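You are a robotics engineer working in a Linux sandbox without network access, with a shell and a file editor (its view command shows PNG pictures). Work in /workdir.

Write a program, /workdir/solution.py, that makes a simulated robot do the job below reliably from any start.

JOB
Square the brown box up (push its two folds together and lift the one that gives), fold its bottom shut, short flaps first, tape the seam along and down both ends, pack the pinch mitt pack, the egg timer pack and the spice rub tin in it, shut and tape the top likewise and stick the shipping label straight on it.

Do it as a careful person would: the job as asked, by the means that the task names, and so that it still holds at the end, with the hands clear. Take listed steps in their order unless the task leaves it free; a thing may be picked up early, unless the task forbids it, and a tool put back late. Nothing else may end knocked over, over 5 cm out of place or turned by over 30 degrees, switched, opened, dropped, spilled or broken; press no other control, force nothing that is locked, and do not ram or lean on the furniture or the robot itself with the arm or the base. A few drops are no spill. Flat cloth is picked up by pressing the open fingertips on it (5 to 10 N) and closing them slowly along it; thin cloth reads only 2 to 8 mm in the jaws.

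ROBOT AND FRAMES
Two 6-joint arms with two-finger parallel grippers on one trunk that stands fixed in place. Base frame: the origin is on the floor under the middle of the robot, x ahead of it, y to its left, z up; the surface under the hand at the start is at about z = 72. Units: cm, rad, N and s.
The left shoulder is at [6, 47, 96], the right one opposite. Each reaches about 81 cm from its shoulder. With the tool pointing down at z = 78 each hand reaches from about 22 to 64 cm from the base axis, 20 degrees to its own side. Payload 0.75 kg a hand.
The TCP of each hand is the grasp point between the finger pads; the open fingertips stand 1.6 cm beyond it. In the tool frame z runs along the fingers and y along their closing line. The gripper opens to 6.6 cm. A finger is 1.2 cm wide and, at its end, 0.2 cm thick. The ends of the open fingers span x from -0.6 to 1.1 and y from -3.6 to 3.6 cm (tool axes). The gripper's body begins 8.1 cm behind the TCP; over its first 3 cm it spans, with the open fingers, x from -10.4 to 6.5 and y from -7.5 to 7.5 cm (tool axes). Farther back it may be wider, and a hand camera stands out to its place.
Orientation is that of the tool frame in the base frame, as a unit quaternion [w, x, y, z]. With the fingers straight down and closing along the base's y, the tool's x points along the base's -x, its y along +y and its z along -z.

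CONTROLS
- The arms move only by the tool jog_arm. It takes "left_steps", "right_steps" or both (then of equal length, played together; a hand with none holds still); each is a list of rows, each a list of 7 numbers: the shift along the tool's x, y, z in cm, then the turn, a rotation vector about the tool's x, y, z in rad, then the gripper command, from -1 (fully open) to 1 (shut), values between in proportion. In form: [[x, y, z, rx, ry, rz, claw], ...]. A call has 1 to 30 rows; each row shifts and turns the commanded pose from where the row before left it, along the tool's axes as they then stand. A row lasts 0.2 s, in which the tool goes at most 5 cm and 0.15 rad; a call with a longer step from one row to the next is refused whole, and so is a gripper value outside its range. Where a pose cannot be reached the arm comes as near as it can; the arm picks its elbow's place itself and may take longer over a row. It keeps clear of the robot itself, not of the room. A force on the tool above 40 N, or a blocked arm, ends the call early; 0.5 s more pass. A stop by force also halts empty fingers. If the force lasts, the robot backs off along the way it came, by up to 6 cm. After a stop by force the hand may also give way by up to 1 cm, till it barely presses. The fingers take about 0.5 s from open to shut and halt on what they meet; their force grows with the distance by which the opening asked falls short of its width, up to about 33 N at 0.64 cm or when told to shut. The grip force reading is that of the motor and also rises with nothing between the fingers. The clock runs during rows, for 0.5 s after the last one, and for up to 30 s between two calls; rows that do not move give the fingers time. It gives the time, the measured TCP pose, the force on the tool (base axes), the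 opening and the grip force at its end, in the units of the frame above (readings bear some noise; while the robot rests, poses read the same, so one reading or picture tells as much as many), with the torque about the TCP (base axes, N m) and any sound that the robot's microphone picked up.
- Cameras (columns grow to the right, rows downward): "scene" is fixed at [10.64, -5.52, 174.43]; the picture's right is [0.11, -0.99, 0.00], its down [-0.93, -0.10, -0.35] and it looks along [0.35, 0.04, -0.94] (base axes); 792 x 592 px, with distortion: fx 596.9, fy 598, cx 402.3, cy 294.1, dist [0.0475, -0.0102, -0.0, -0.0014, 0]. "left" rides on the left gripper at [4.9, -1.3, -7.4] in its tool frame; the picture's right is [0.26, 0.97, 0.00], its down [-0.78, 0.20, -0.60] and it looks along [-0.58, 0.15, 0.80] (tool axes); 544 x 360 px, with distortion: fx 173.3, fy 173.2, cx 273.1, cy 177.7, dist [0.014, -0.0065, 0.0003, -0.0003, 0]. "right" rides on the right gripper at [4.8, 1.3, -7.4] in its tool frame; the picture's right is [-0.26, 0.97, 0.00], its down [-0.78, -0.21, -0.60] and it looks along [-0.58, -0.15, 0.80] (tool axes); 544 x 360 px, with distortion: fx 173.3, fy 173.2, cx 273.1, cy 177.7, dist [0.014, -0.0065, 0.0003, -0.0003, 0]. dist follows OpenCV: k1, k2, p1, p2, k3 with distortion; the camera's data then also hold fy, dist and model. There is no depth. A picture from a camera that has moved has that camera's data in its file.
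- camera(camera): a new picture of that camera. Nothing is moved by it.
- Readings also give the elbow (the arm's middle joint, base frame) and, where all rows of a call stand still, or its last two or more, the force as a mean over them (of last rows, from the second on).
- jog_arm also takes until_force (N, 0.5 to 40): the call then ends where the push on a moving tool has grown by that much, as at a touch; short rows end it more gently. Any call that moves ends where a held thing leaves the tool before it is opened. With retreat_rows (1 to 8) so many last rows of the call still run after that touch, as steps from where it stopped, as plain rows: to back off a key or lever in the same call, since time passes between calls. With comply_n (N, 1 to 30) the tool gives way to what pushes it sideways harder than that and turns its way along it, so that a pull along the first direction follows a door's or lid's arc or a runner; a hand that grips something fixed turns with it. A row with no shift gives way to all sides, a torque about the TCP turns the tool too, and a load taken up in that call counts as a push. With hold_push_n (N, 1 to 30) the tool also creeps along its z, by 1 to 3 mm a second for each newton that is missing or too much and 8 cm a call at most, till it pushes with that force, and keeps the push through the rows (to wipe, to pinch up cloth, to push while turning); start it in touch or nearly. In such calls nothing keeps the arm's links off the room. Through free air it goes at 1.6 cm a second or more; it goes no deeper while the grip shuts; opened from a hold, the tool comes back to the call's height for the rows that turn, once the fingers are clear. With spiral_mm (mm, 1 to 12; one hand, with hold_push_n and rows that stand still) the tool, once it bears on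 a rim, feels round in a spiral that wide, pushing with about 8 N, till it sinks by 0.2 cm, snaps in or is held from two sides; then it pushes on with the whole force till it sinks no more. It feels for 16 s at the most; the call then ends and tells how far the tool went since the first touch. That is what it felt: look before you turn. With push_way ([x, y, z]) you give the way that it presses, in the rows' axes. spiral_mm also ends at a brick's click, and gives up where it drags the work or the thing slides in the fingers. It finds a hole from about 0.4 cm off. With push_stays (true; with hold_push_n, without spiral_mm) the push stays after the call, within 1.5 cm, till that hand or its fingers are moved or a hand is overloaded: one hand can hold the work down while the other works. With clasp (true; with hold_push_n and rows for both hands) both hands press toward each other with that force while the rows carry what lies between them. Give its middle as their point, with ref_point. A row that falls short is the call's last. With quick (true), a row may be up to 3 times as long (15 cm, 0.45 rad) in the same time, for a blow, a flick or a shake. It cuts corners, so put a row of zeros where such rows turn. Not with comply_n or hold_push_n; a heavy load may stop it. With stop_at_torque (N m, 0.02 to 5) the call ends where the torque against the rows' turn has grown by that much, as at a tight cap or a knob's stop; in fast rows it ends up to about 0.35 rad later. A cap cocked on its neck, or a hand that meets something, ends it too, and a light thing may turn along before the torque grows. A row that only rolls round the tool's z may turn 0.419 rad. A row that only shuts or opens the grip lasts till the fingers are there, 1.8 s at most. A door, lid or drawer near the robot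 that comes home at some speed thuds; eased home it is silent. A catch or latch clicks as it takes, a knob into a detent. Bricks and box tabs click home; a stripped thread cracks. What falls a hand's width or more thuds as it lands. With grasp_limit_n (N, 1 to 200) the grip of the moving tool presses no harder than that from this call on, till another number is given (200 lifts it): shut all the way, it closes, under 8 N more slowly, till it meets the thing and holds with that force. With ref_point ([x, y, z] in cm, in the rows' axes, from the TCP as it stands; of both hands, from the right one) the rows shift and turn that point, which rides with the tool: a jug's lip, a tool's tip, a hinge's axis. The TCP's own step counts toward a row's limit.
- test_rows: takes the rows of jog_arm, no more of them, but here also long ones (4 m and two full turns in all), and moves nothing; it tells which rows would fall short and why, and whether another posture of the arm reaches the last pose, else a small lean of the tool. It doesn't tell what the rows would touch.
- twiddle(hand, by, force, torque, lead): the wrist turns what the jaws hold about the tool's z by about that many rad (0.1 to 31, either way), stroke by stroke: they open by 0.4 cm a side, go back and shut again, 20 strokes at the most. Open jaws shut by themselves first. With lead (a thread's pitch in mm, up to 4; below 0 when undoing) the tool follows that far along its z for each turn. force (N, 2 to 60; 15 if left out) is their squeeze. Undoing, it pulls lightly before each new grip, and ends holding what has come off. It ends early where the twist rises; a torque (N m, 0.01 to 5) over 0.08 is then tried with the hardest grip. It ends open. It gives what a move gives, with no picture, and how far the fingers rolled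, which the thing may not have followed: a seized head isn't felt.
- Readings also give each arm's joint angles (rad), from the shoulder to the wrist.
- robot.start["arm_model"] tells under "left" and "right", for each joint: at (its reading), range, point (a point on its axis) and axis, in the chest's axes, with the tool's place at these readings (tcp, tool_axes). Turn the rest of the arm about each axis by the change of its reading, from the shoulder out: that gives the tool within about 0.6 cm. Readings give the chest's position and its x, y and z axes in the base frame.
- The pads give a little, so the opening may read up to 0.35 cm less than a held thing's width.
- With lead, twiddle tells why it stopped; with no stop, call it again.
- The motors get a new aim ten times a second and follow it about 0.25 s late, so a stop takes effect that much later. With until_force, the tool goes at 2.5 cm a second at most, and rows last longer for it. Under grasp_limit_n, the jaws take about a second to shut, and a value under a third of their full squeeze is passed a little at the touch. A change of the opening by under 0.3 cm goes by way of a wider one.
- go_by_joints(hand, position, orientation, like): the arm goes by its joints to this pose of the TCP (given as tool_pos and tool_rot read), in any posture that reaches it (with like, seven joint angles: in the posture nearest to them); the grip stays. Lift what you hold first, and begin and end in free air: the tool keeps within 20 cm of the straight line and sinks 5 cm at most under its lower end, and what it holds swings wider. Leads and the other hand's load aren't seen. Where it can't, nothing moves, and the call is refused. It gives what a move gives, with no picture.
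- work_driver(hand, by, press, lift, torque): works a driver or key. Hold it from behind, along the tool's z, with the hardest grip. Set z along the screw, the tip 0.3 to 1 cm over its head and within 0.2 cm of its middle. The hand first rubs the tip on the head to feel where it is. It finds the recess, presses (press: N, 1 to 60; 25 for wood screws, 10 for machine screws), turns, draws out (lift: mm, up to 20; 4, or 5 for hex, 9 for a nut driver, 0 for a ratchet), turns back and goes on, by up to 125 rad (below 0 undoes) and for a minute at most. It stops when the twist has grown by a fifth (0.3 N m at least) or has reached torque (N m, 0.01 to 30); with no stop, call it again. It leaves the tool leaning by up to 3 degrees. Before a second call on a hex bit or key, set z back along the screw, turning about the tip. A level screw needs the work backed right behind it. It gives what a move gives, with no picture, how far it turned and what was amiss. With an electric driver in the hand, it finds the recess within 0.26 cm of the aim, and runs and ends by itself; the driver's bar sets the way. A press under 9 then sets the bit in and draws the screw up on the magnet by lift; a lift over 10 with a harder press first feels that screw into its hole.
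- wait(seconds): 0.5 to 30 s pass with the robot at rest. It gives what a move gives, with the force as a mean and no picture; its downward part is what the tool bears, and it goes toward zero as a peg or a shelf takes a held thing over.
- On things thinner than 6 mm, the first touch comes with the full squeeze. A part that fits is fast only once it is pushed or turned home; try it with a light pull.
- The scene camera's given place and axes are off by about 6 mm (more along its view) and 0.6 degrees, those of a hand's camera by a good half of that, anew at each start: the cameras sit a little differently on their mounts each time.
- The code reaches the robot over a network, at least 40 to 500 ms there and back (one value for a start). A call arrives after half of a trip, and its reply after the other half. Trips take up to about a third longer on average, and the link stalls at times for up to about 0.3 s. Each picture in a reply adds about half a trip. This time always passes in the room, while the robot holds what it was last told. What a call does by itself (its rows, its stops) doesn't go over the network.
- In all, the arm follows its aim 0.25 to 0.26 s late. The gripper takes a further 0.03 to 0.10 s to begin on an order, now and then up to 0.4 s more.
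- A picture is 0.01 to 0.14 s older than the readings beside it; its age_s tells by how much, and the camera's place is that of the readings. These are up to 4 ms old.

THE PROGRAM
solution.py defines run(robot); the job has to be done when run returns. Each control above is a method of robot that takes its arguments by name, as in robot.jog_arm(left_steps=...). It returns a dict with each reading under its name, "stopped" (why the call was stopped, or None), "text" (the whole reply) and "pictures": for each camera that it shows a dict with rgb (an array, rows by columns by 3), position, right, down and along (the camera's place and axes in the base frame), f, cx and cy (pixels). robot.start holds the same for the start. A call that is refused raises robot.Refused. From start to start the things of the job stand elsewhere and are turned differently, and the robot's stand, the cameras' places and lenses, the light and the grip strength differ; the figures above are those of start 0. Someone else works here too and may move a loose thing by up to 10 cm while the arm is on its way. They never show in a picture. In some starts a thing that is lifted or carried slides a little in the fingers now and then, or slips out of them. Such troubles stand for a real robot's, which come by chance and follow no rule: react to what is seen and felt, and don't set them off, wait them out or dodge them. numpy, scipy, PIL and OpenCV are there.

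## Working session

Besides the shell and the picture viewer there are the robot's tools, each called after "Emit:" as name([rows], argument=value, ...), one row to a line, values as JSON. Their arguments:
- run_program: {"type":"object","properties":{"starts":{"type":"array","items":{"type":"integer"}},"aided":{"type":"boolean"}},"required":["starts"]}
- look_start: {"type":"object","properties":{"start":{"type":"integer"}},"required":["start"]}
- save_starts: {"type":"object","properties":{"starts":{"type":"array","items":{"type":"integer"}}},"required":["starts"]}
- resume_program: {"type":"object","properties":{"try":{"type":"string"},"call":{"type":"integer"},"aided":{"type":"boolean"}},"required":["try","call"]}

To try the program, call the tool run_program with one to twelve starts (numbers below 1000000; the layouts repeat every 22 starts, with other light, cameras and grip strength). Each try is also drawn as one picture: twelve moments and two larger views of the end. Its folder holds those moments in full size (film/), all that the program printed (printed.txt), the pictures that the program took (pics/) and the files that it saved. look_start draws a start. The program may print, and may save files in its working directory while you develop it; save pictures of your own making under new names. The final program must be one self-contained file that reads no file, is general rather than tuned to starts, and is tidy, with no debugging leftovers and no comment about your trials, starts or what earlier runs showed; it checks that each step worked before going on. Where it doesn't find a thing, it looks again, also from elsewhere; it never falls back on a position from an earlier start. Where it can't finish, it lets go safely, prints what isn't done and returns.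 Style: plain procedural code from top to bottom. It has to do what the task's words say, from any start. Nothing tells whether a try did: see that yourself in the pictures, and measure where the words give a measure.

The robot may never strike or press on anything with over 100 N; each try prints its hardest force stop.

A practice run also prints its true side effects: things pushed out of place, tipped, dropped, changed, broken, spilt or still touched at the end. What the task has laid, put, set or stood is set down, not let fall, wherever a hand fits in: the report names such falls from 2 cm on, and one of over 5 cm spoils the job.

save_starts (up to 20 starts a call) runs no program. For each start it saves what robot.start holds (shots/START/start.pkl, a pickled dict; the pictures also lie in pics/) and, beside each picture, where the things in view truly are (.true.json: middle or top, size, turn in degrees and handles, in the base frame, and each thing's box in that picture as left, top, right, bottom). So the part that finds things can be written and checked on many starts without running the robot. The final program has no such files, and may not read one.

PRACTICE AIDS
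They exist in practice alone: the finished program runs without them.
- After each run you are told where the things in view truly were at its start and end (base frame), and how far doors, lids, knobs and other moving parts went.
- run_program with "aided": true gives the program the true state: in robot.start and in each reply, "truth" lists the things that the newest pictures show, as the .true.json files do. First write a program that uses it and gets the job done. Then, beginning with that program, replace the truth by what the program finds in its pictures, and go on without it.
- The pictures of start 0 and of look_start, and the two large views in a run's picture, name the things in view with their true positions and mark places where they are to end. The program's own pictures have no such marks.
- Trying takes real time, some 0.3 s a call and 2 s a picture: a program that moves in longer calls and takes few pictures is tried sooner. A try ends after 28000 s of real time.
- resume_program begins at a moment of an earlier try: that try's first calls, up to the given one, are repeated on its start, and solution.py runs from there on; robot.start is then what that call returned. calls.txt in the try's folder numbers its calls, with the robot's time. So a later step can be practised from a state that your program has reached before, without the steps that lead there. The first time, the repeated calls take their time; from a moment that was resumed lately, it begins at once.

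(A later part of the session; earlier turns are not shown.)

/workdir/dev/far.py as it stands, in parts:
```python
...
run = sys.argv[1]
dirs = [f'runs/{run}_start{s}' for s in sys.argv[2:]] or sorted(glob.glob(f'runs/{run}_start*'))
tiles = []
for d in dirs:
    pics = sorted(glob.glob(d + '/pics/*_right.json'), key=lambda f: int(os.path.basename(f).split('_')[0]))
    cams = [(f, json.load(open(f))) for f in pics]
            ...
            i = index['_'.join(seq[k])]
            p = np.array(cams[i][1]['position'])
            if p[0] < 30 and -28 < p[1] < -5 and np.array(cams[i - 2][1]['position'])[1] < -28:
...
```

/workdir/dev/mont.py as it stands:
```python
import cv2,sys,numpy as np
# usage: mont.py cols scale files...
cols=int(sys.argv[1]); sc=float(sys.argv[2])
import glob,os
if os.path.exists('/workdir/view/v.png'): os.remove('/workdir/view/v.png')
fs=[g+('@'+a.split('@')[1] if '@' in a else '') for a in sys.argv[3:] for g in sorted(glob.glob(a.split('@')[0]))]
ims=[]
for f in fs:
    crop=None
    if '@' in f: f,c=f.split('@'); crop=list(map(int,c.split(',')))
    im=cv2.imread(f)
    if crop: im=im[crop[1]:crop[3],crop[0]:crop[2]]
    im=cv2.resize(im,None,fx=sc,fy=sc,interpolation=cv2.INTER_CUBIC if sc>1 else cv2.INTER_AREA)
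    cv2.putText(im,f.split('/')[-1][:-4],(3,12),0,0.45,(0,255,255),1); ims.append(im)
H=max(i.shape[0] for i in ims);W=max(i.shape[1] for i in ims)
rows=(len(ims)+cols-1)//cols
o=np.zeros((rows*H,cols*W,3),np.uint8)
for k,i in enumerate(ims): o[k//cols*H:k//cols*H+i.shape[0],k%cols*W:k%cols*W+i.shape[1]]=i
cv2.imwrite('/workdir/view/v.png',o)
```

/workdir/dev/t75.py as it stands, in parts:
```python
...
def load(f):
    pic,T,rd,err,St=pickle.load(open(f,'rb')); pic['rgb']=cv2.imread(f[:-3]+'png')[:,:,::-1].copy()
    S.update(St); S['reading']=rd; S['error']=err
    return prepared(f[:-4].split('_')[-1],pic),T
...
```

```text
truly, parts that move: brown box left wall turns from 90 (shut) to 0 (open) degrees: 2 at the start, 2 to 135 on the way, 90 at the end; brown box left bottom flap turns from 90 (shut) to 0 (open) degrees: 0 at the start, 0 to 136.2 on the way, 89.8 at the end; brown box front bottom flap turns from 90 (shut) to 0 (open) degrees: 0 at the start, 0 to 90.3 on the way, 90 at the end; brown box left top flap turns from 90 (shut) to 0 (open) degrees: 0 at the start, 0 to 135.9 on the way, 90 at the end; brown box front top flap turns from 90 (shut) to 0 (open) degrees: 0 at the start, -2.3 to 90.3 on the way, 90.3 at the end; brown box back wall turns from 90 (shut) to 0 (open) degrees: 178 at the start, 45 to 178 on the way, 90 at the end; brown box back bottom flap turns from 90 (shut) to 0 (open) degrees: 0 at the start, -3.5 to 90.3 on the way, 90 at the end; brown box back top flap turns from 90 (shut) to 0 (open) degrees: 0 at the start, -1.5 to 90.3 on the way, 89.9 at the end
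Trouble: a short flap still stands
The box is packed, taped and labelled.

start 504: the program ran to its end; ended at 1497 s after 686 calls; force stops 0; side effects: none; picture: runs/117_start504/film.png
truly, at the start (base frame, cm): brown box middle [28.3, -30.8, 72.2], turned -68.0 degrees; pinch mitt pack middle [36.7, 0.6, 74.4], turned 11.0 degrees; brown box inside top [24.1, -32.5, 80.3], turned -68.0 degrees; egg timer pack middle [34.5, 9.3, 74.2], turned 14.0 degrees; spice rub tin middle [32.2, 18.2, 74.4], turned 14.0 degrees; shipping label middle [53.8, 2.1, 79.5], turned -79.0 degrees; brown box back top flap middle [42.7, -42.3, 73.1], turned to 0.0 degrees (shut 90.0, open 0.0); brown box back wall middle [34.2, -45.7, 73.1], turned to 178.0 degrees (shut 90.0, open 0.0); prize tray middle [34.5, 9.3, 72.4], turned 14.0 degrees; brown box front top flap middle [36.8, -27.5, 72.2], turned to 0.0 degrees (shut 90.0, open 0.0); brown box back bottom flap middle [25.7, -49.1, 73.1], turned to 0.0 degrees (shut 90.0, open 0.0); brown box left top flap middle [34.9, -23.9, 72.8], turned to 0.0 degrees (shut 90.0, open 0.0); brown box left wall middle [26.8, -27.1, 72.8], turned to 2.0 degrees (shut 90.0, open 0.0); red tape gun middle [34.4, -64.6, 74.9], turned 7.0 degrees; brown box front bottom flap middle [19.8, -34.2, 72.2], turned to 0.0 degrees (shut 90.0, open 0.0); box leaflet middle [70.1, -32.2, 85.3], turned -87.0 degrees
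truly, at the end (base frame, cm): brown box middle [40.2, -9.4, 77.2], turned 2.0 degrees; shipping label middle [40.4, -13.7, 82.5], turned -87.0 degrees; brown box back top flap middle [40.7, -21.7, 82.3], turned to 90.0 degrees (shut 90.0, open 0.0); brown box left top flap middle [32.4, -17.9, 81.9], turned to 90.0 degrees (shut 90.0, open 0.0); brown box back wall middle [40.9, -25.8, 77.2], turned to 90.1 degrees (shut 90.0, open 0.0); brown box left wall middle [28.4, -18.1, 77.2], turned to 89.9 degrees (shut 90.0, open 0.0); brown box front top flap middle [40.4, -13.5, 82.3], turned to 90.3 degrees (shut 90.0, open 0.0); brown box right top flap middle [48.7, -17.2, 81.9], turned to 90.0 degrees (shut 90.0, open 0.0); brown box right wall middle [52.7, -17.1, 77.2], turned to 89.9 degrees (shut 90.0, open 0.0); prize tray middle [34.5, 9.3, 72.4], turned 14.0 degrees; red tape gun middle [34.3, -64.6, 74.9], turned 8.0 degrees
truly, parts that move: brown box back top flap turns from 90 (shut) to 0 (open) degrees: 0 at the start, -1.9 to 90.3 on the way, 90 at the end; brown box back wall turns from 90 (shut) to 0 (open) degrees: 178 at the start, 45.6 to 178 on the way, 90.1 at the end; brown box front top flap turns from 90 (shut) to 0 (open) degrees: 0 at the start, -1.9 to 90.3 on the way, 90.3 at the end; brown box back bottom flap turns from 90 (shut) to 0 (open) degrees: 0 at the start, -8.1 to 90.3 on the way, 90 at the end; brown box left top flap turns from 90 (shut) to 0 (open) degrees: 0 at the start, 0 to 135.8 on the way, 90 at the end; brown box left wall turns from 90 (shut) to 0 (open) degrees: 2 at the start, 2 to 134.4 on the way, 89.9 at the end; brown box front bottom flap turns from 90 (shut) to 0 (open) degrees: 0 at the start, -0.1 to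 90.3 on the way, 90 at the end; brown box left bottom flap turns from 90 (shut) to 0 (open) degrees: 0 at the start, 0 to 136.3 on the way, 89.7 at the end
The box is packed, taped and labelled.

start 511: the program ran to its end; ended at 1481 s after 672 calls; force stops 0; side effects: none; picture: runs/117_start511/film.png
truly, at the start (base frame, cm): brown box middle [39.8, -8.2, 72.2], turned -87.0 degrees; pinch mitt pack middle [47.1, 19.1, 74.4], turned 32.0 degrees; brown box inside top [35.3, -8.4, 80.3], turned -87.0 degrees; egg timer pack middle [41.8, 26.4, 74.2], turned 36.0 degrees; spice rub tin middle [36.4, 33.8, 74.4], turned 36.0 degrees; shipping label middle [63.7, 25.6, 79.5], turned -73.0 degrees; prize tray middle [41.8, 26.4, 72.4], turned 36.0 degrees; brown box left bottom flap middle [30.8, -4.6, 72.8], turned to 0.0 degrees (shut 90.0, open 0.0); label feeder middle [66.2, 26.4, 75.7], turned -73.0 degrees; brown box front bottom flap middle [30.6, -8.7, 72.2], turned to 0.0 degrees (shut 90.0, open 0.0); brown box left wall middle [39.5, -4.1, 72.8], turned to 2.0 degrees (shut 90.0, open 0.0); brown box back bottom flap middle [31.5, -24.6, 73.1], turned to 0.0 degrees (shut 90.0, open 0.0); brown box back wall middle [40.7, -24.1, 73.1], turned to 178.0 degrees (shut 90.0, open 0.0); brown box left top flap middle [48.3, -3.7, 72.8], turned to 0.0 degrees (shut 90.0, open 0.0); brown box front top flap middle [48.9, -7.6, 72.2], turned to 0.0 degrees (shut 90.0, open 0.0); brown box back top flap middle [49.8, -23.6, 73.1], turned to 0.0 degrees (shut 90.0, open 0.0)
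truly, at the end (base frame, cm): brown box middle [40.1, -5.4, 77.2], turned 5.0 degrees; shipping label middle [40.4, -9.8, 82.5], turned -85.0 degrees; brown box back top flap middle [41.3, -17.6, 82.3], turned to 89.9 degrees (shut 90.0, open 0.0); brown box left top flap middle [32.8, -14.3, 81.9], turned to 90.0 degrees (shut 90.0, open 0.0); brown box back wall middle [41.7, -21.7, 77.2], turned to 90.1 degrees (shut 90.0, open 0.0); red tape gun middle [40.0, -44.0, 74.9], turned 11.0 degrees; brown box left wall middle [28.8, -14.7, 77.2], turned to 89.9 degrees (shut 90.0, open 0.0); brown box front top flap middle [40.5, -9.4, 82.3], turned to 90.3 degrees (shut 90.0, open 0.0); prize tray middle [41.8, 26.4, 72.4], turned 36.0 degrees; brown box right top flap middle [49.0, -12.7, 81.9], turned to 90.0 degrees (shut 90.0, open 0.0); brown box right wall middle [53.0, -12.4, 77.2], turned to 89.9 degrees (shut 90.0, open 0.0)
truly, parts that move: brown box left bottom flap turns from 90 (shut) to 0 (open) degrees: 0 at the start, 0 to 136.3 on the way, 89.8 at the end; brown box front bottom flap turns from 90 (shut) to 0 (open) degrees: 0 at the start, 0 to 90.4 on the way, 90.1 at the end; brown box left wall turns from 90 (shut) to 0 (open) degrees: 2 at the start, 2 to 135 on the way, 89.9 at the end; brown box back bottom flap turns from 90 (shut) to 0 (open) degrees: 0 at the start, -9.1 to 90.4 on the way, 90.1 at the end; brown box back wall turns from 90 (shut) to 0 (open) degrees: 178 at the start, 45 to 178 on the way, 90.1 at the end; brown box left top flap turns from 90 (shut) to 0 (open) degrees: 0 at the start, 0 to 136.4 on the way, 90 at the end; brown box front top flap turns from 90 (shut) to 0 (open) degrees: 0 at the start, -1.8 to 90.3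 on the way, 90.3 at the end; brown box back top flap turns from 90 (shut) to 0 (open) degrees: 0 at the start, -1.8 to 90.3 on the way, 89.9 at the end
The box is packed, taped and labelled.
```

```bash
cd /workdir && python3 dev/sheet.py 117 484 486 487 490 493 495 && cp view/v.png view/s1.png && python3 dev/sheet.py 117 497 499 500 501 504 511 && cp view/v.png view/s2.png && python3 dev/far.py 117 && cp view/v.png view/s3.png
```

```text
(no output)
```

View /workdir/view/s1.png

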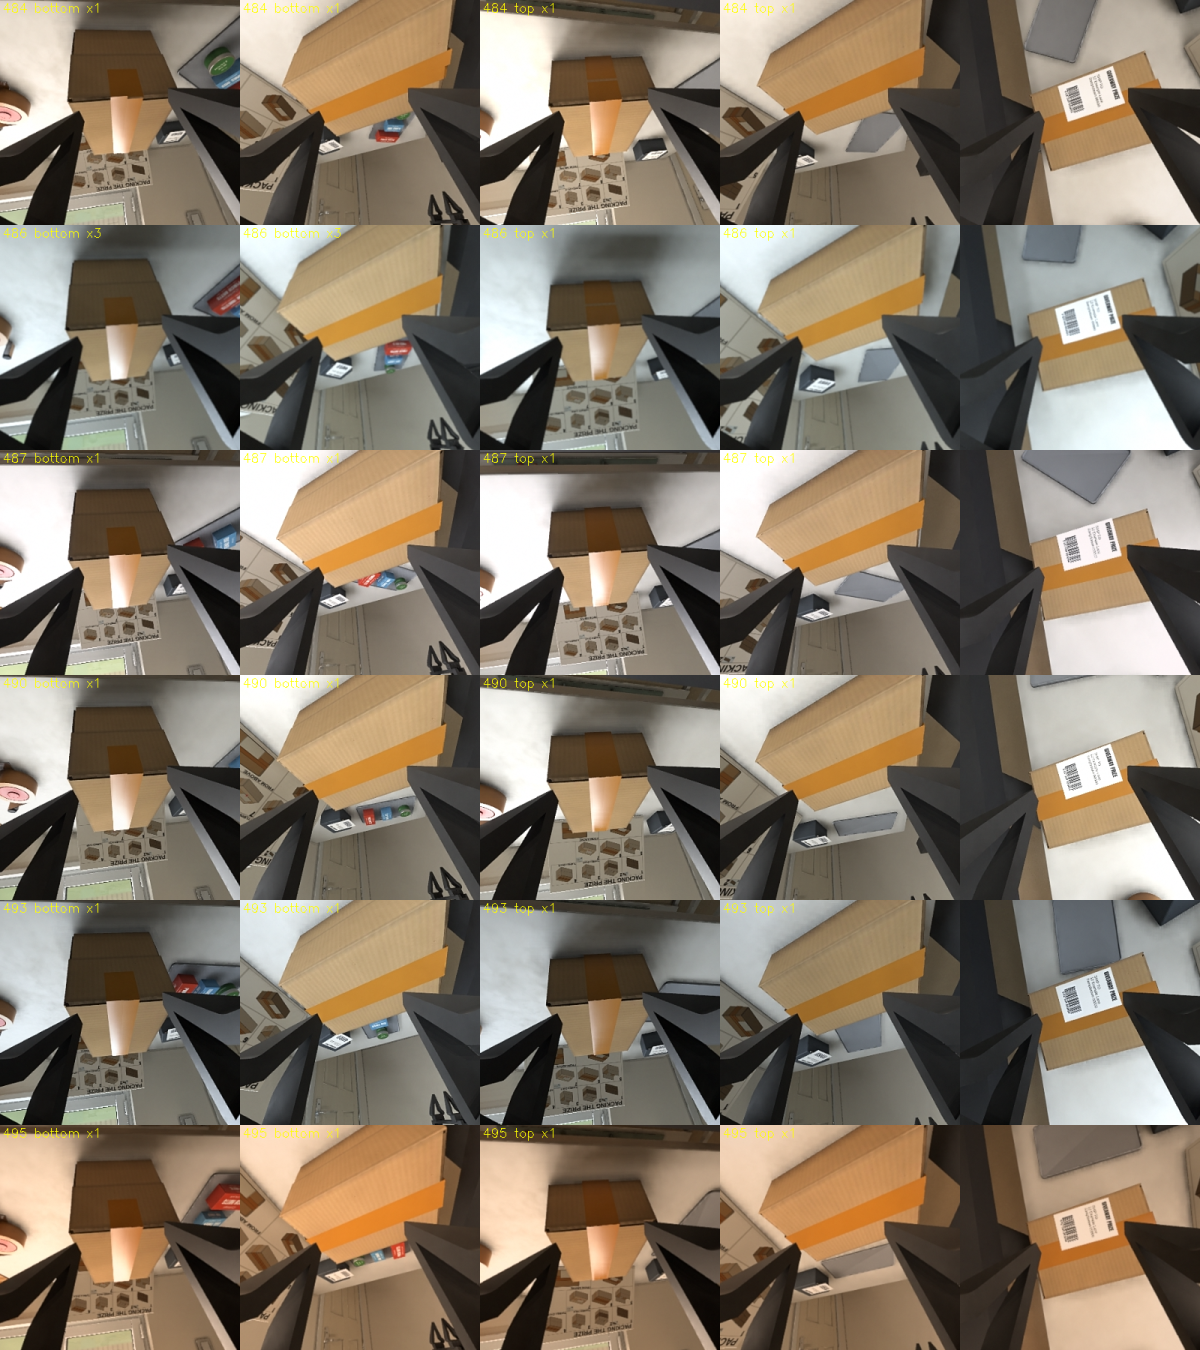

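View /workdir/view/s2.png

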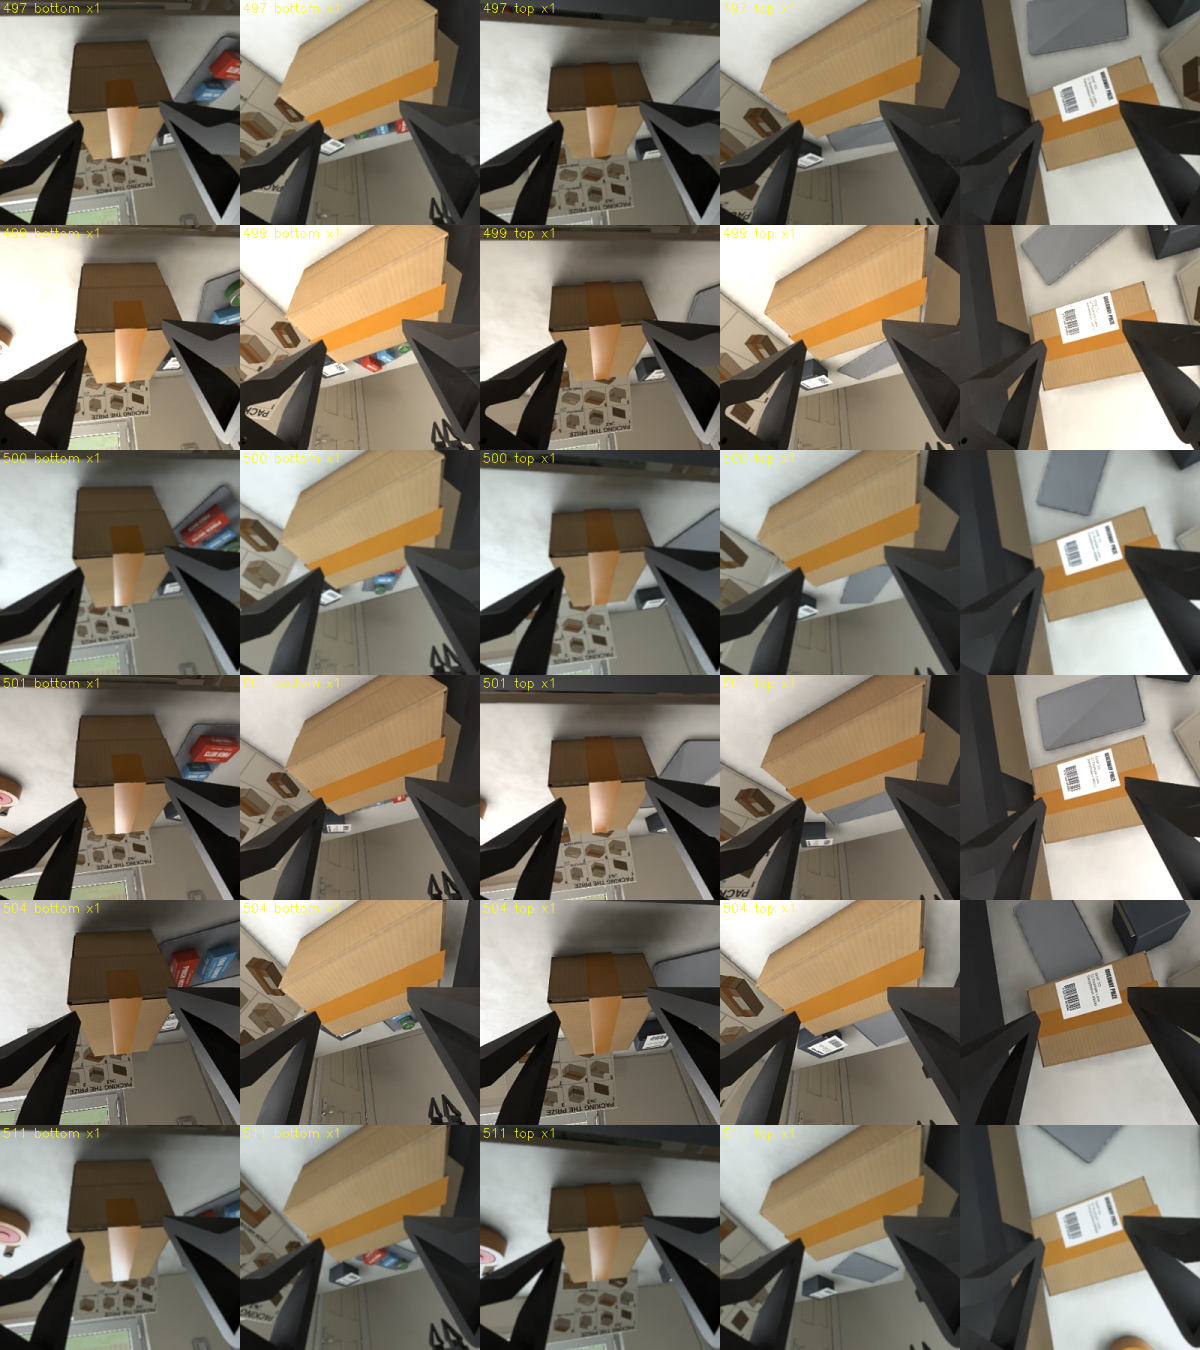

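View /workdir/view/s3.png

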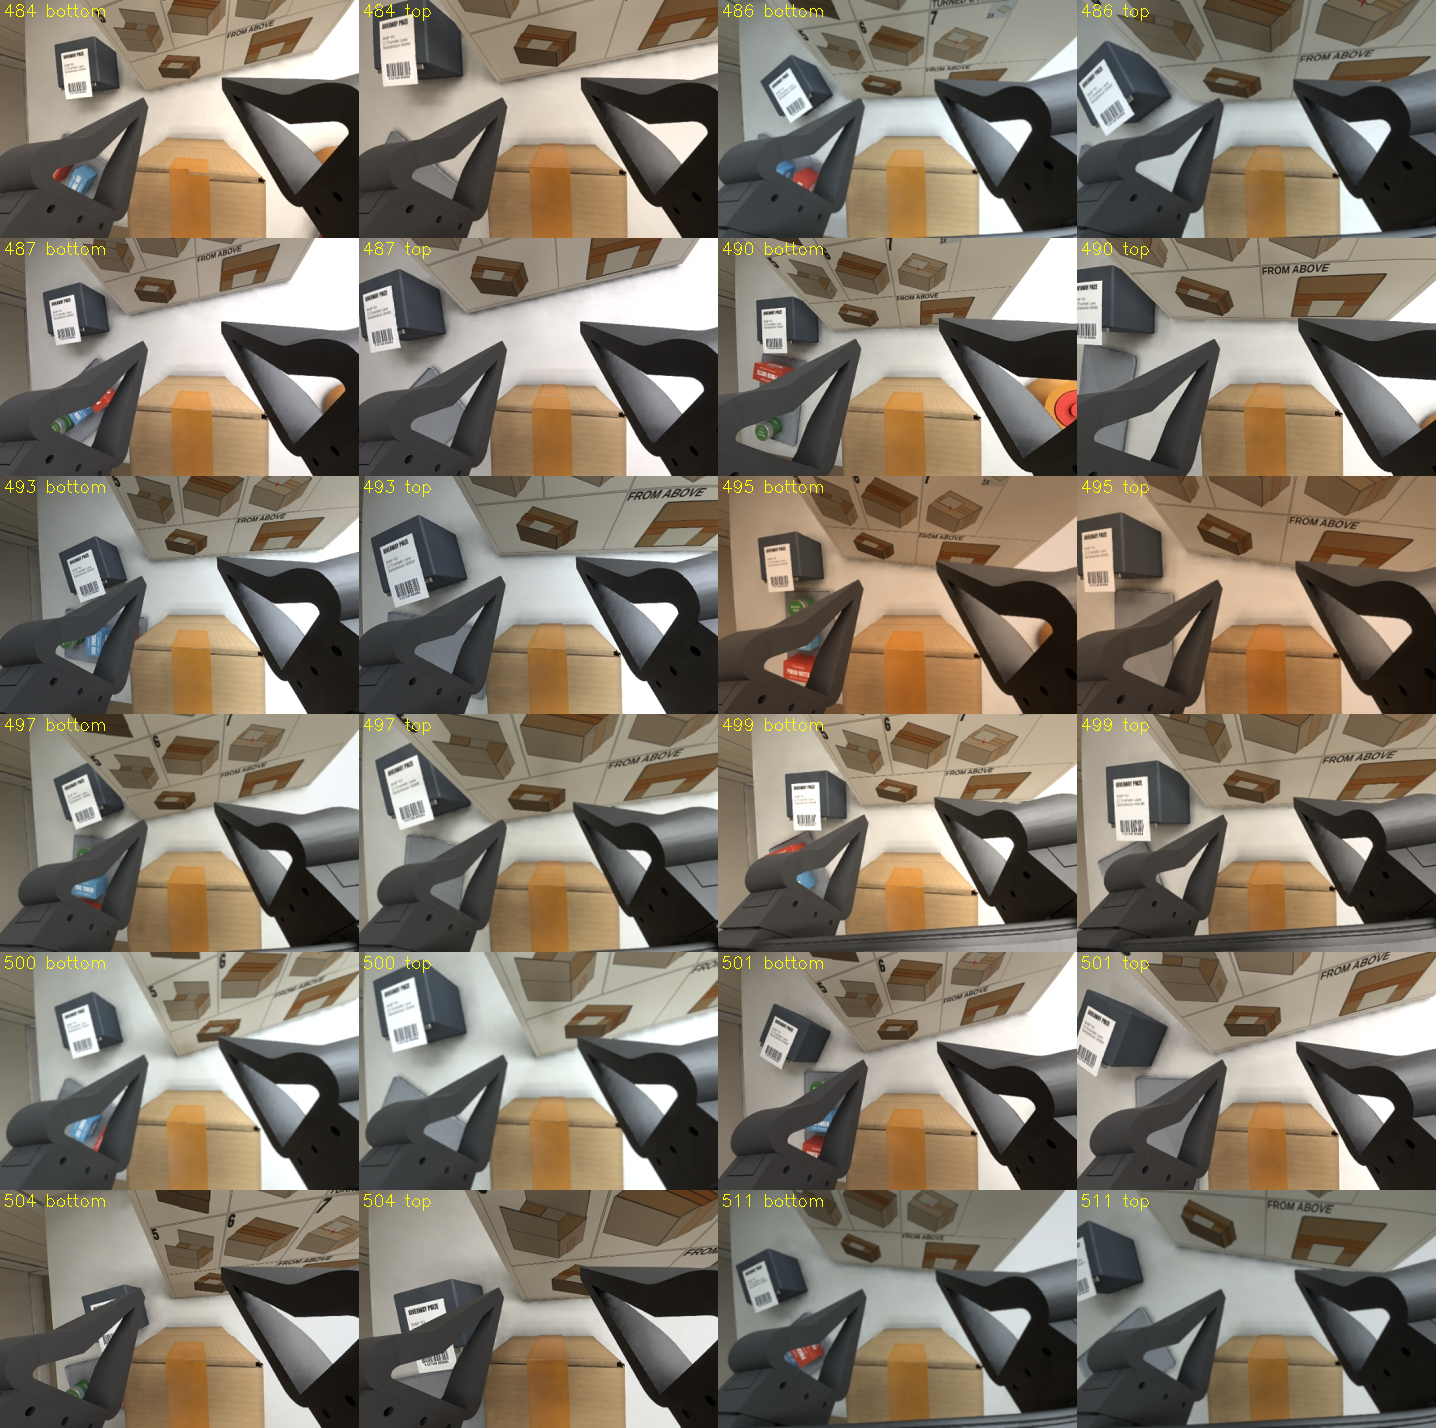

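```bash
cd /workdir && V=1 python3 dev/far.py 117 484 486 && cat > dev/lower.py <<'EOF'
"""lower.py RUN...: the picture taken after the timer was set in the box (tin + timer), per try."""
import sys, os, json, glob, cv2, numpy as np
tiles = []
for run in sys.argv[1:]:
  for d in sorted(glob.glob(f'runs/{run}_start*')):
    pics = sorted(glob.glob(d + '/pics/*_scene.png'), key=lambda f: int(os.path.basename(f).split('_')[0]))
    pics = sorted(glob.glob(d + '/pics/*_right.json'), key=lambda f: int(os.path.basename(f).split('_')[0]))
    best, score = None, 0
    for f in pics:
        c = json.load(open(f)); p = np.array(c['position'])
        if 94 < p[2] < 116 and 28 < p[0] < 48 and -50 < p[1] < -2 and c['along'][2] < -0.6:
            im = cv2.imread(f[:-4] + 'png'); hsv = cv2.cvtColor(im[:, 120:420], cv2.COLOR_BGR2HSV).astype(int)
            h, s, v = hsv[..., 0], hsv[..., 1], hsv[..., 2]
            green = ((h > 35) & (h < 80) & (s > 70) & (v > 20)).sum()
            blue = ((h > 92) & (h < 115) & (s > 90) & (v > 35)).sum()
            red = (((h < 5) | (h > 174)) & (s > 150) & (v > 60)).sum()
            sc = min(green, blue) * (red < 60)
            if sc > score: best, score = im, sc
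    im = best[0:300, 120:420].copy() if best is not None else np.zeros((300, 300, 3), 'uint8')
    im = cv2.resize(im, (240, 240), interpolation=cv2.INTER_AREA)
    cv2.putText(im, d.split('start')[1], (3, 16), 0, .55, (0, 255, 255), 1); tiles.append(im)
while len(tiles) % 6: tiles.append(tiles[0] * 0)
cv2.imwrite('view/v.png', np.vstack([np.hstack(tiles[i:i + 6]) for i in range(0, len(tiles), 6)]))
EOF
python3 dev/lower.py 116 117
```

```text
runs/117_start484/pics/405_right [ 37. -30. 109.] [ 0.3  0.8 -0.5]
runs/117_start484/pics/407_right [ 28. -18. 112.] [ 0.6  0.1 -0.8]
runs/117_start484/pics/409_right [ 60. -16. 104.] [-0.   0.2 -1. ]
runs/117_start484/pics/741_right [ 38. -30. 101.] [ 0.2  0.8 -0.5]
runs/117_start484/pics/743_right [ 29. -18. 105.] [ 0.6  0.2 -0.8]
runs/117_start484/pics/745_right [ 60. -14.  96.] [-0.1  0.2 -1. ]
runs/117_start486/pics/531_right [ 36. -31. 109.] [ 0.3  0.8 -0.6]
runs/117_start486/pics/533_right [ 27. -18. 112.] [ 0.7  0.1 -0.7]
runs/117_start486/pics/535_right [ 59. -16. 104.] [-0.   0.1 -1. ]
runs/117_start486/pics/902_right [ 38. -30. 100.] [ 0.3  0.8 -0.6]
runs/117_start486/pics/904_right [ 29. -17. 104.] [ 0.7  0.1 -0.7]
runs/117_start486/pics/906_right [ 60. -14.  96.] [-0.   0.1 -1. ]
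```

View /workdir/view/v.png

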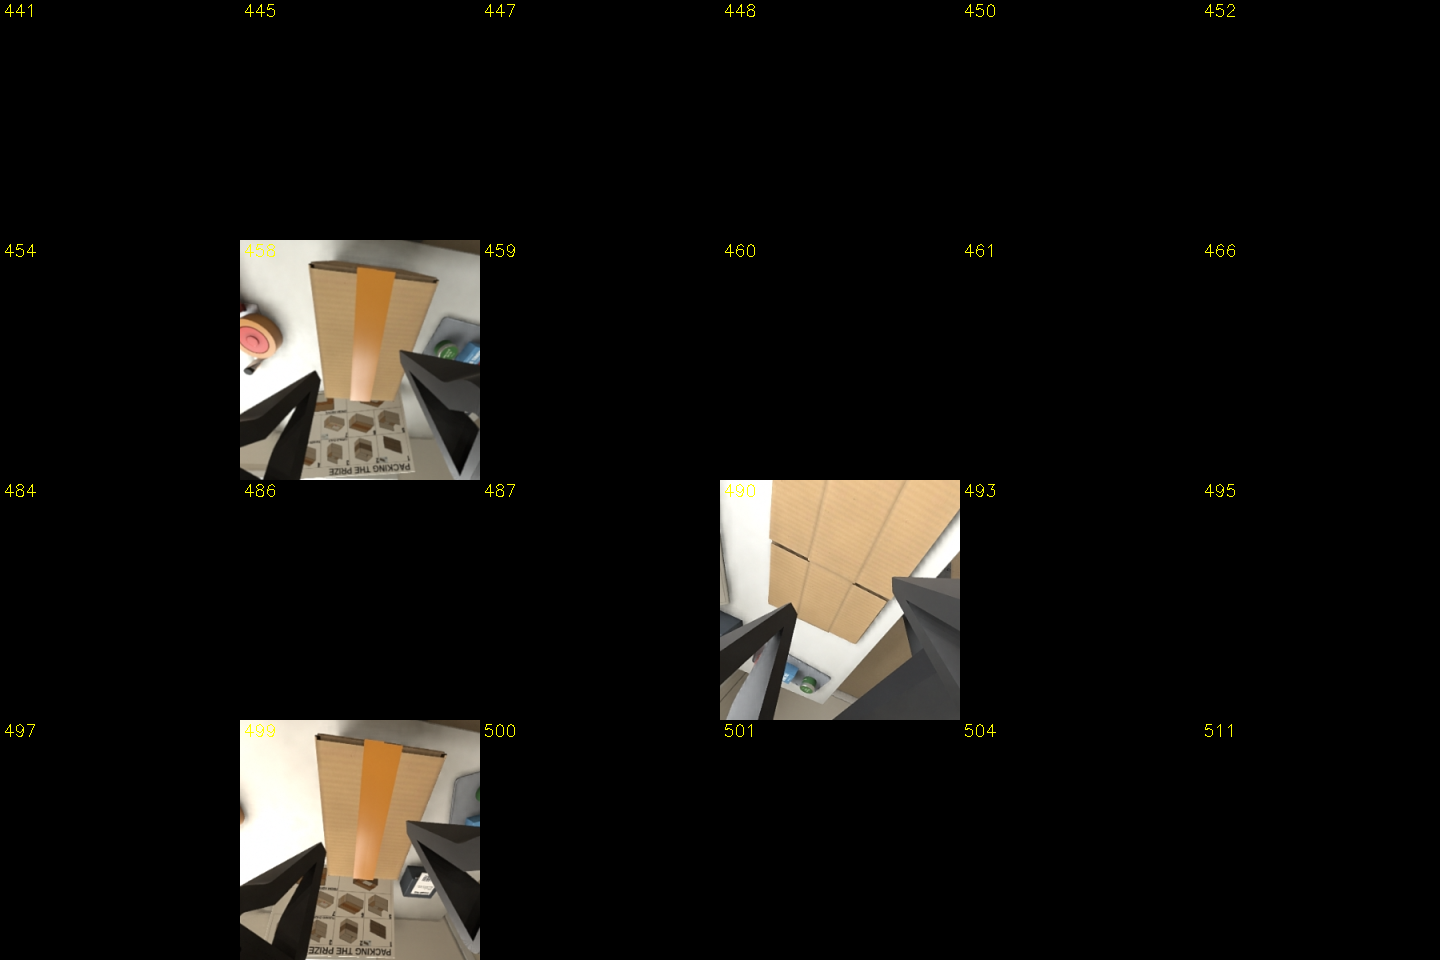

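```bash
cd /workdir && python3 - <<'EOF'
import glob, json, os, numpy as np
d='runs/117_start484'
for f in sorted(glob.glob(d+'/pics/*_right.json'), key=lambda f:int(os.path.basename(f).split('_')[0])):
    n=int(os.path.basename(f).split('_')[0])
    if 480<n<640:
        c=json.load(open(f)); print(n, np.round(c['position']), np.round(c['along'],1), end=' | ')
EOF
python3 dev/mont.py 2 4 runs/117_start484/pics/409_right.png@200,200,380,330 runs/117_start486/pics/535_right.png@200,200,380,330
```

```text
482 [29.  5. 89.] [ 0.6  0.7 -0.4] | 486 [29.  5. 84.] [ 0.6  0.7 -0.4] | 492 [ 39. -20. 100.] [-0.2 -0.9 -0.4] | 498 [ 39. -20. 101.] [-0.2 -0.9 -0.4] | 517 [30.  2. 88.] [ 0.7 -0.6 -0.5] | 521 [30.  2. 83.] [ 0.7 -0.6 -0.5] | 528 [ 37. -29. 100.] [ 0.1  0.9 -0.4] | 534 [ 37. -29. 100.] [ 0.1  0.9 -0.4] | 555 [30. -2. 92.] [ 0.7 -0.1 -0.7] | 558 [30. -2. 86.] [ 0.7 -0.1 -0.7] | 567 [ 39. -19. 103.] [-0.2 -0.7 -0.7] | 573 [ 39. -19. 103.] [-0.2 -0.7 -0.7] | 576 [ 33. -15. 102.] [ 0.6 -0.1 -0.8] | 589 [ 36. -27. 115.] [-0.1  0.1 -1. ] | 595 [ 35. -35. 100.] [ 0.2  0.3 -0.9] | 613 [ 37. -28. 115.] [-0.1  0.1 -1. ] | 617 [ 32. -10. 101.] [-0.2 -0.6 -0.8] | 628 [ 39. -26. 115.] [-0.1  0.1 -1. ] | 634 [ 42. -35.  97.] [ 0.1  1.  -0.1] | 
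```

View /workdir/view/v.png

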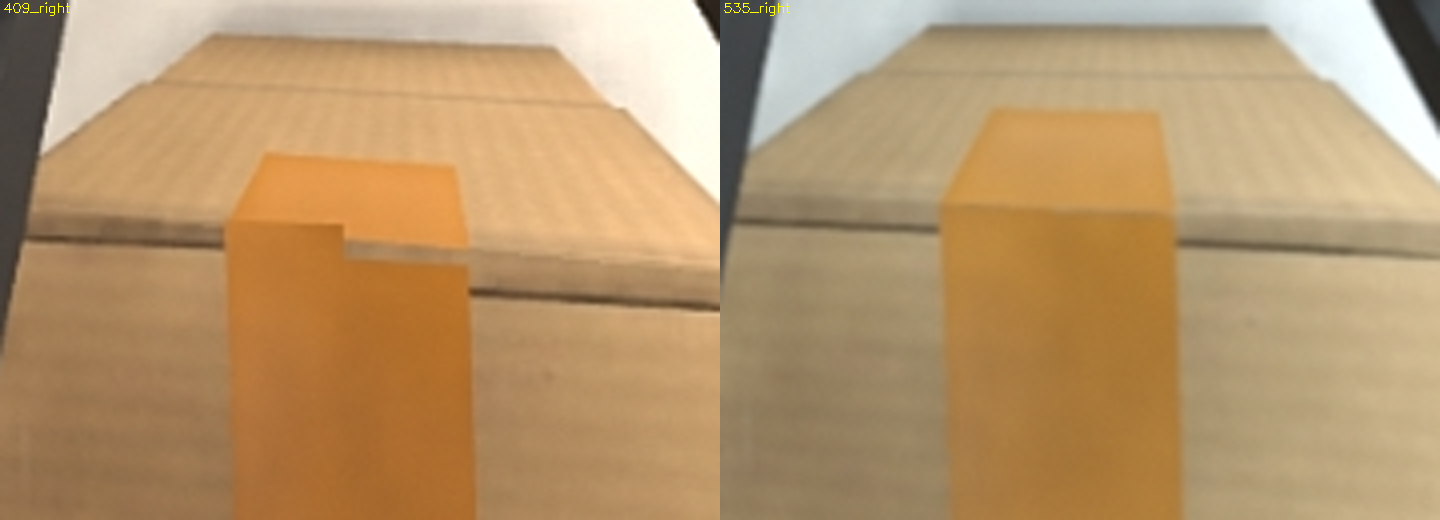

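```bash
cd /workdir && cat > dev/lower.py <<'EOF'
"""lower.py RUN: the pictures taken after tin, timer and mitt were set in the box, per try."""
import sys, os, json, glob, cv2, numpy as np
tiles = []
for run in sys.argv[1:]:
  for d in sorted(glob.glob(f'runs/{run}_start*')):
    pics = sorted(glob.glob(d + '/pics/*_right.json'), key=lambda f: int(os.path.basename(f).split('_')[0]))
    cams = [json.load(open(f)) for f in pics]
    found = {}
    for i in range(len(pics) // 3, len(pics)):
        p, q, a = np.array(cams[i]['position']), np.array(cams[i - 1]['position']), cams[i]['along']
        if np.linalg.norm(p - q) < 1.6 and 98 < p[2] < 105 and 32 < p[0] < 44 and abs(a[0]) < .4:
            key = 'tin' if a[1] < -.8 else 'timer' if a[1] > .8 else 'mitt' if a[1] < -.55 else None
            if key: found[key] = pics[i]
    for key in ('tin', 'timer', 'mitt'):
        im = cv2.imread(found[key][:-4] + 'png')[0:260, 142:402].copy() if key in found else np.zeros((260, 260, 3), 'uint8')
        im = cv2.resize((255 * (im / 255.) ** .7).astype('uint8'), (160, 160), interpolation=cv2.INTER_AREA)
        cv2.putText(im, d.split('start')[1] + ' ' + key, (3, 14), 0, .45, (0, 255, 255), 1); tiles.append(im)
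while len(tiles) % 9: tiles.append(tiles[0] * 0)
cv2.imwrite('view/v.png', np.vstack([np.hstack(tiles[i:i + 9]) for i in range(0, len(tiles), 9)]))
EOF
python3 dev/lower.py 116 117
```

```text
(no output)
```

View /workdir/view/v.png

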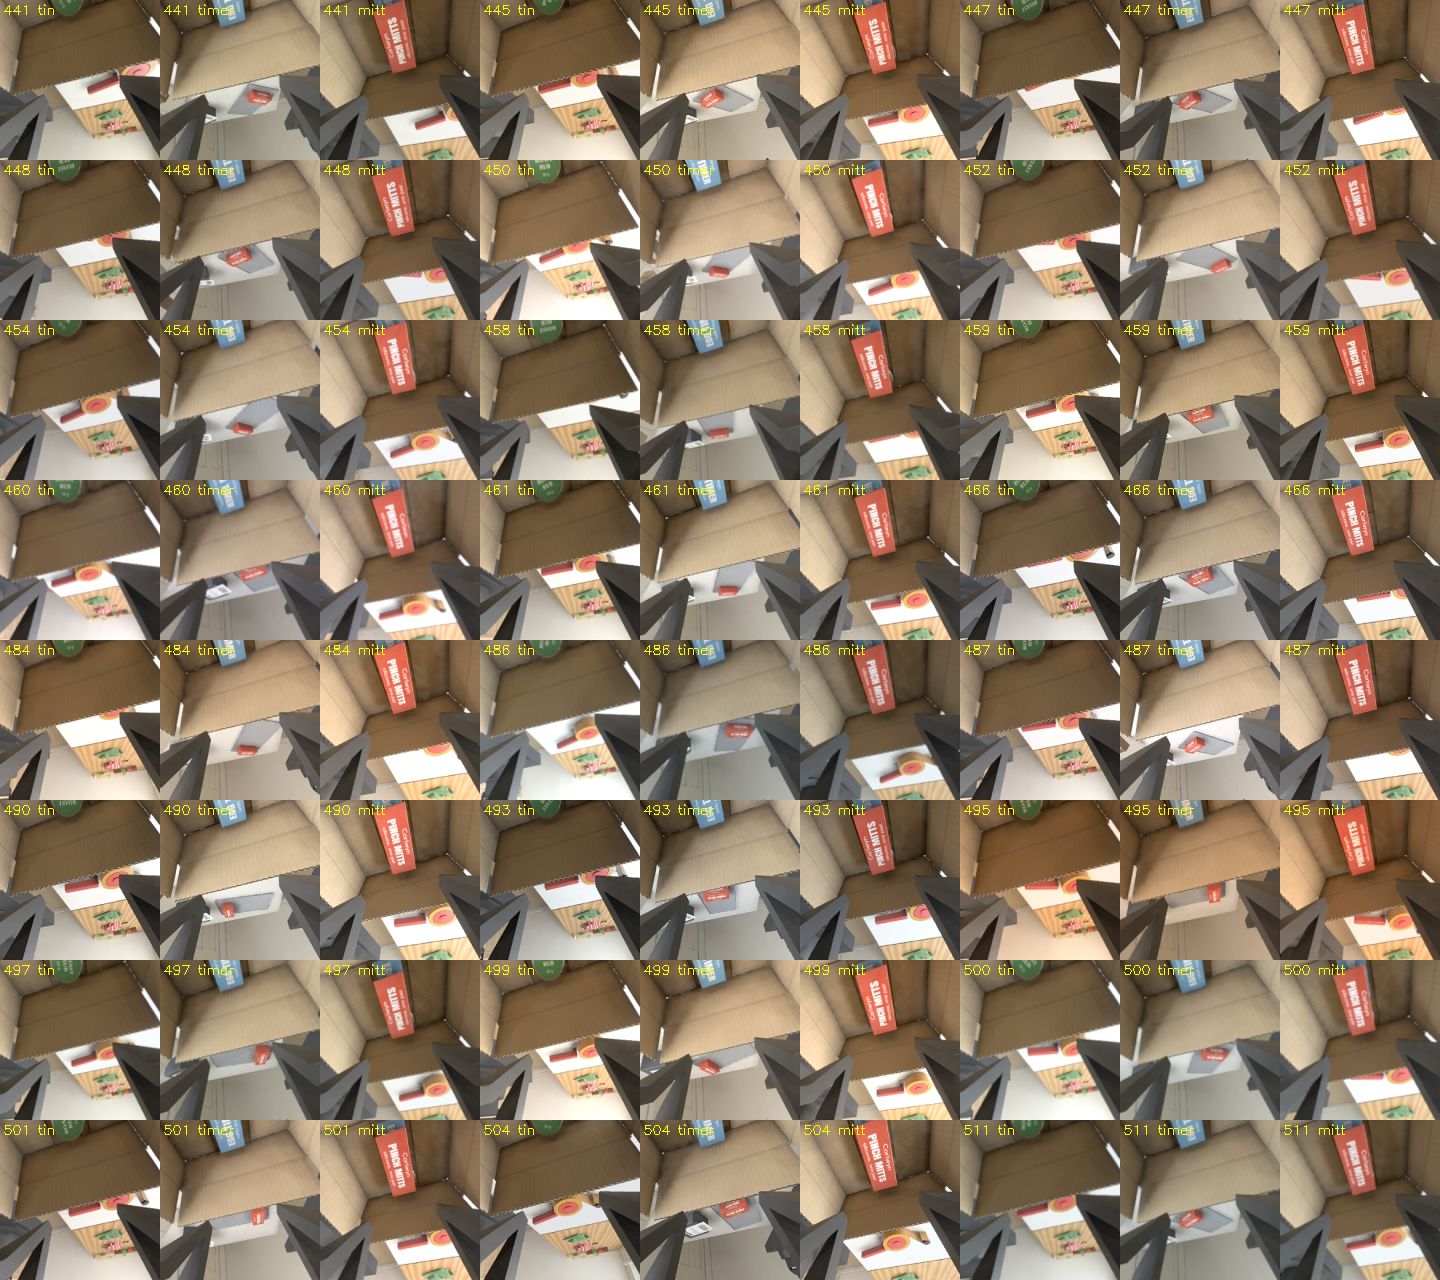

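```bash
cd /workdir && for d in runs/116_start* runs/117_start*; do echo "$d: $(grep -v 'packed, taped' $d/printed.txt | cut -c1-110 | tr '\n' ';')"; done; grep -nE "open\(|np\.load|imread|imwrite|pickle|truth|checkpoint|note\(|show\(" solution.py | head; head -30 solution.py; tail -75 solution.py
```

```text
runs/116_start441: Trouble: the box did not open;Trouble: a move was stopped: stopped in row 7 (left hand): the held thing left the tool; the commanded pose is;Trouble: a move was stopped: stopped in row 7 (right hand): the held thing left the tool; the commanded pose i;
runs/116_start445: 
runs/116_start447: 
runs/116_start448: 
runs/116_start450: 
runs/116_start452: Trouble: the box did not open;
runs/116_start454: Trouble: the egg timer pack does not show between the fingers;
runs/116_start458: 
runs/116_start459: Trouble: the tape has not stuck all the way;
runs/116_start460: 
runs/116_start461: Trouble: a move was stopped: fell short;
runs/116_start466: 
runs/117_start484: Trouble: no tape came off the roll on the far end;
runs/117_start486: Trouble: the tape has not stuck all the way;Trouble: no tape came off the roll on the far end;Trouble: the egg timer pack has been moved;
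runs/117_start487: Trouble: a move was stopped: stopped in row 2 (right hand): the force on the tool passed its limit at 45 N (th;Trouble: the box did not open;Trouble: the egg timer pack does not show between the fingers;
runs/117_start490: Trouble: a move was stopped: stopped in row 8 (left hand): the force on the tool passed its limit at 40 N (the;
runs/117_start493: 
runs/117_start495: 
runs/117_start497: 
runs/117_start499: Trouble: the tape gun is not properly in the right hand;
runs/117_start500: Trouble: the pinch mitt pack has been moved;
runs/117_start501: Trouble: a short flap still stands;
runs/117_start504: 
runs/117_start511: 
import itertools

import cv2
import numpy as np
from scipy.optimize import least_squares
from scipy.spatial.transform import Rotation

HANDS = ('left', 'right')
TABLE = 72.0
UP = np.array([0.0, 0.0, 1.0])
S = {}  # the robot, its last readings, where each hand is aimed, and what has been measured


class Trouble(Exception):
    """A step that could not be done."""


# ---------------------------------------------------------------- geometry

def V(*values):
    return np.array(values, float)


def unit(v):
    v = np.asarray(v, float)
    return v / np.linalg.norm(v)


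def cosd(degrees):
    return np.cos(np.radians(degrees))
         ('stand the box upside down', stand_upside_down),
         ('fold the short bottom flaps', fold_short_flaps),
         ('fold the long bottom flaps', fold_long_flaps),
         ('tape the bottom', tape_seam),
         ('turn the box on its end', stand_on_end),
         ('stand the box upright', stand_upright),
         ('make room for packing', make_room_to_pack),
         ('pack the spice rub tin', lambda: pack('spice rub tin')),
         ('pack the egg timer pack', lambda: pack('egg timer pack')),
         ('pack the pinch mitt pack', lambda: pack('pinch mitt pack')),
         ('fold the short top flaps', fold_short_top_flaps),
         ('fold the long top flaps', fold_long_flaps),
         ('tape the top', tape_seam),
         ('peel the label off', take_label),
         ('stick the label on', stick_label))


def succeeds(action):
    """Runs an action and tells whether it went through; prints what was amiss."""
    try:
        action()
    except Exception as trouble:
        print('Trouble:', trouble)
        return False
    return True


def draw_back(hand):
    """Opens a hand that carries nothing, and takes it back and up from what it touches."""
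    take_stock(hand)
    if hand in S['put back'] and gap(hand) < 0.5:
        forget_load(hand)
    if hand not in S['held']:
        set_grip(hand, min(6.6, gap(hand) + 1.5))
    p, R = aim(hand)
    back = p - R[:, 2] * 3 * (hand not in S['held']) + UP * 2
    for goal in (back + UP * 10, back + UP * 5, back):
        if follow(hand, straight({hand: (p, R)}, {hand: [(goal, R)]}, 1.5, 0.1)[hand], S['aim'][hand]):
            return move(**{hand: [(back, R), (goal, R)]}, step=1.5)


def back_off():
    """Gets both hands clear and puts back what they hold."""
    for hand in HANDS:
        succeeds(lambda: draw_back(hand))
    for hand in sorted(HANDS, key=lambda hand: hand in S['put back']):
        for _ in range(2):
            succeeds(S['put back'].get(hand, lambda: None))
        succeeds(lambda: park(hand))


def let_go(hand):
    """Lowers what a hand still holds until it rests on something, and lets go of it."""
    touch(hand, UP * (TABLE + 1 - tip(hand)[2]), 5)
    forget_load(hand)
    set_grip(hand, 6.6)
    draw_back(hand)
    park(hand)


def run(robot):
    begin(robot)
    for number, (what, step) in enumerate(STEPS):
        for S['goes'] in range(4):
            if succeeds(step):
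                break
            back_off()
        else:
            for hand in list(S['held']):
                succeeds(lambda: let_go(hand))
            print('Not done:', '; '.join(what for what, _ in STEPS[number:]))
            return
    for hand in HANDS:
        succeeds(lambda: park(hand))
    print('The box is packed, taped and labelled.')
```

```bash
cd /workdir && grep -liE "thud" runs/11[67]_start*/calls.txt; for s in 116_start441 117_start499 117_start490 117_start487; do echo == $s; grep -niE "thud|stopped|left the tool|limit" runs/$s/calls.txt | grep -v "grown\|until_force" | cut -c1-200 | head -8; done; sed -n 300,304p runs/117_start499/calls.txt | cut -c1-220; grep -n "def deepen_grip" -A48 solution.py
```

```text
== 116_start441
== 117_start499
== 117_start490
== 117_start487
300 686.1 s jog_arm
301 687.0 s jog_arm
302 688.1 s jog_arm
303 690.0 s jog_arm
304 693.0 s jog_arm
1901:def deepen_grip():
1902-    """The left hand holds the gun while the right takes it deeper in its fingers, where it cannot twist."""
1903-    G, roller = upright(np.pi, 10), V(36, -10, 99)
1904-    travel('right', gun_tool(roller, G, S['gun grip']))
1905-    settle('right')
1906-    grasp = roller + G @ (V(-12.1, -1.7, 0) - ROLLER), frame(G[:, 2], -G[:, 1])
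1907-    shallow, deep = gun_tool(roller, G, SHALLOW), gun_tool(roller, G, DEEP)
1908-    travel('left', shifted(grasp, -G[:, 2] * 8), 5.0)
1909-    settle('left')
1910-    check_grip('right', 'tape gun', 1.2, 2.8)
1911-    move(left=grasp, step=1.2)
1912-    set_grip('left', 0)
1913-    check_grip('left', 'tape gun', 1.2, 2.8)
1914-    del S['weight']['right']
1915-    set_grip('right', 3.6)
1916-    move(right=[shifted(shallow, -G[:, 0] * 0.7), shifted(deep, -G[:, 0] * 0.3), deep], step=0.5, rest=2, until_force=40)
1917-    went_in = np.linalg.norm(pose('right')[0] - deep[0]) < 0.9
1918-    if not went_in:
1919-        move(right=shallow, step=0.5, until_force=40)
1920-    set_grip('right', 0)
1921-    carry_gun(DEEP if went_in else SHALLOW)
1922-    set_grip('left', 5)
1923-    move(left=shifted(grasp, -G[:, 2] * 12), step=2)
1924-    check_grip('right', 'tape gun', 0.7, 2.4 * went_in)
1925-
1926-
1927-def lay_gun():
1928-    """Lays the gun down on its side where it belongs."""
1929-    way = roll_over(S['gun place'], S['gun grip'])[0][:0:-1]
1930-    travel('right', ease('right', way)[1])
1931-    move(right=[way[1], shifted(way[2], UP * 3)], step=1.5, twist=0.1)
1932-    touch('right', -UP * 2.5, 22, 0.5)
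1933-    heights = np.linspace(aim('right')[0][2] - way[2][0][2] - 0.2, 0.3, len(way) - 4)
1934-    move(right=[shifted(tool, UP * height) for tool, height in zip(way[3:-1], heights)] + way[-1:], step=1, twist=0.08)
1935-    forget_load('right')
1936-    set_grip('right', 2.6)
1937-    set_grip('right', 5)
1938-    move(right=shifted(way[-1], UP * 9), step=1.5)
1939-    note_gun(S['gun place'])
1940-    note_gun(look_for('tape gun', 'right', find_gun, S['gun'], 12, distance=24))
1941-
1942-
1943-def fetch_gun():
1944-    """Finds the gun wherever it has come to lie, and slides it back to its place by the handle, stroke by stroke."""
1945-    def way(style):
1946-        share, lean, side = style
1947-        stands = [standing(S['gun'] + by * share * k / 8) for k in range(9)]
1948-        spot = V(-7 + min(lean, 0) / 8, -1.7, 0.9)
1949-        tools = [at_tip(foot + G @ spot, frame(leaning(G[:, 0], lean), G[:, 1] * side)) for G, foot in stands]
```

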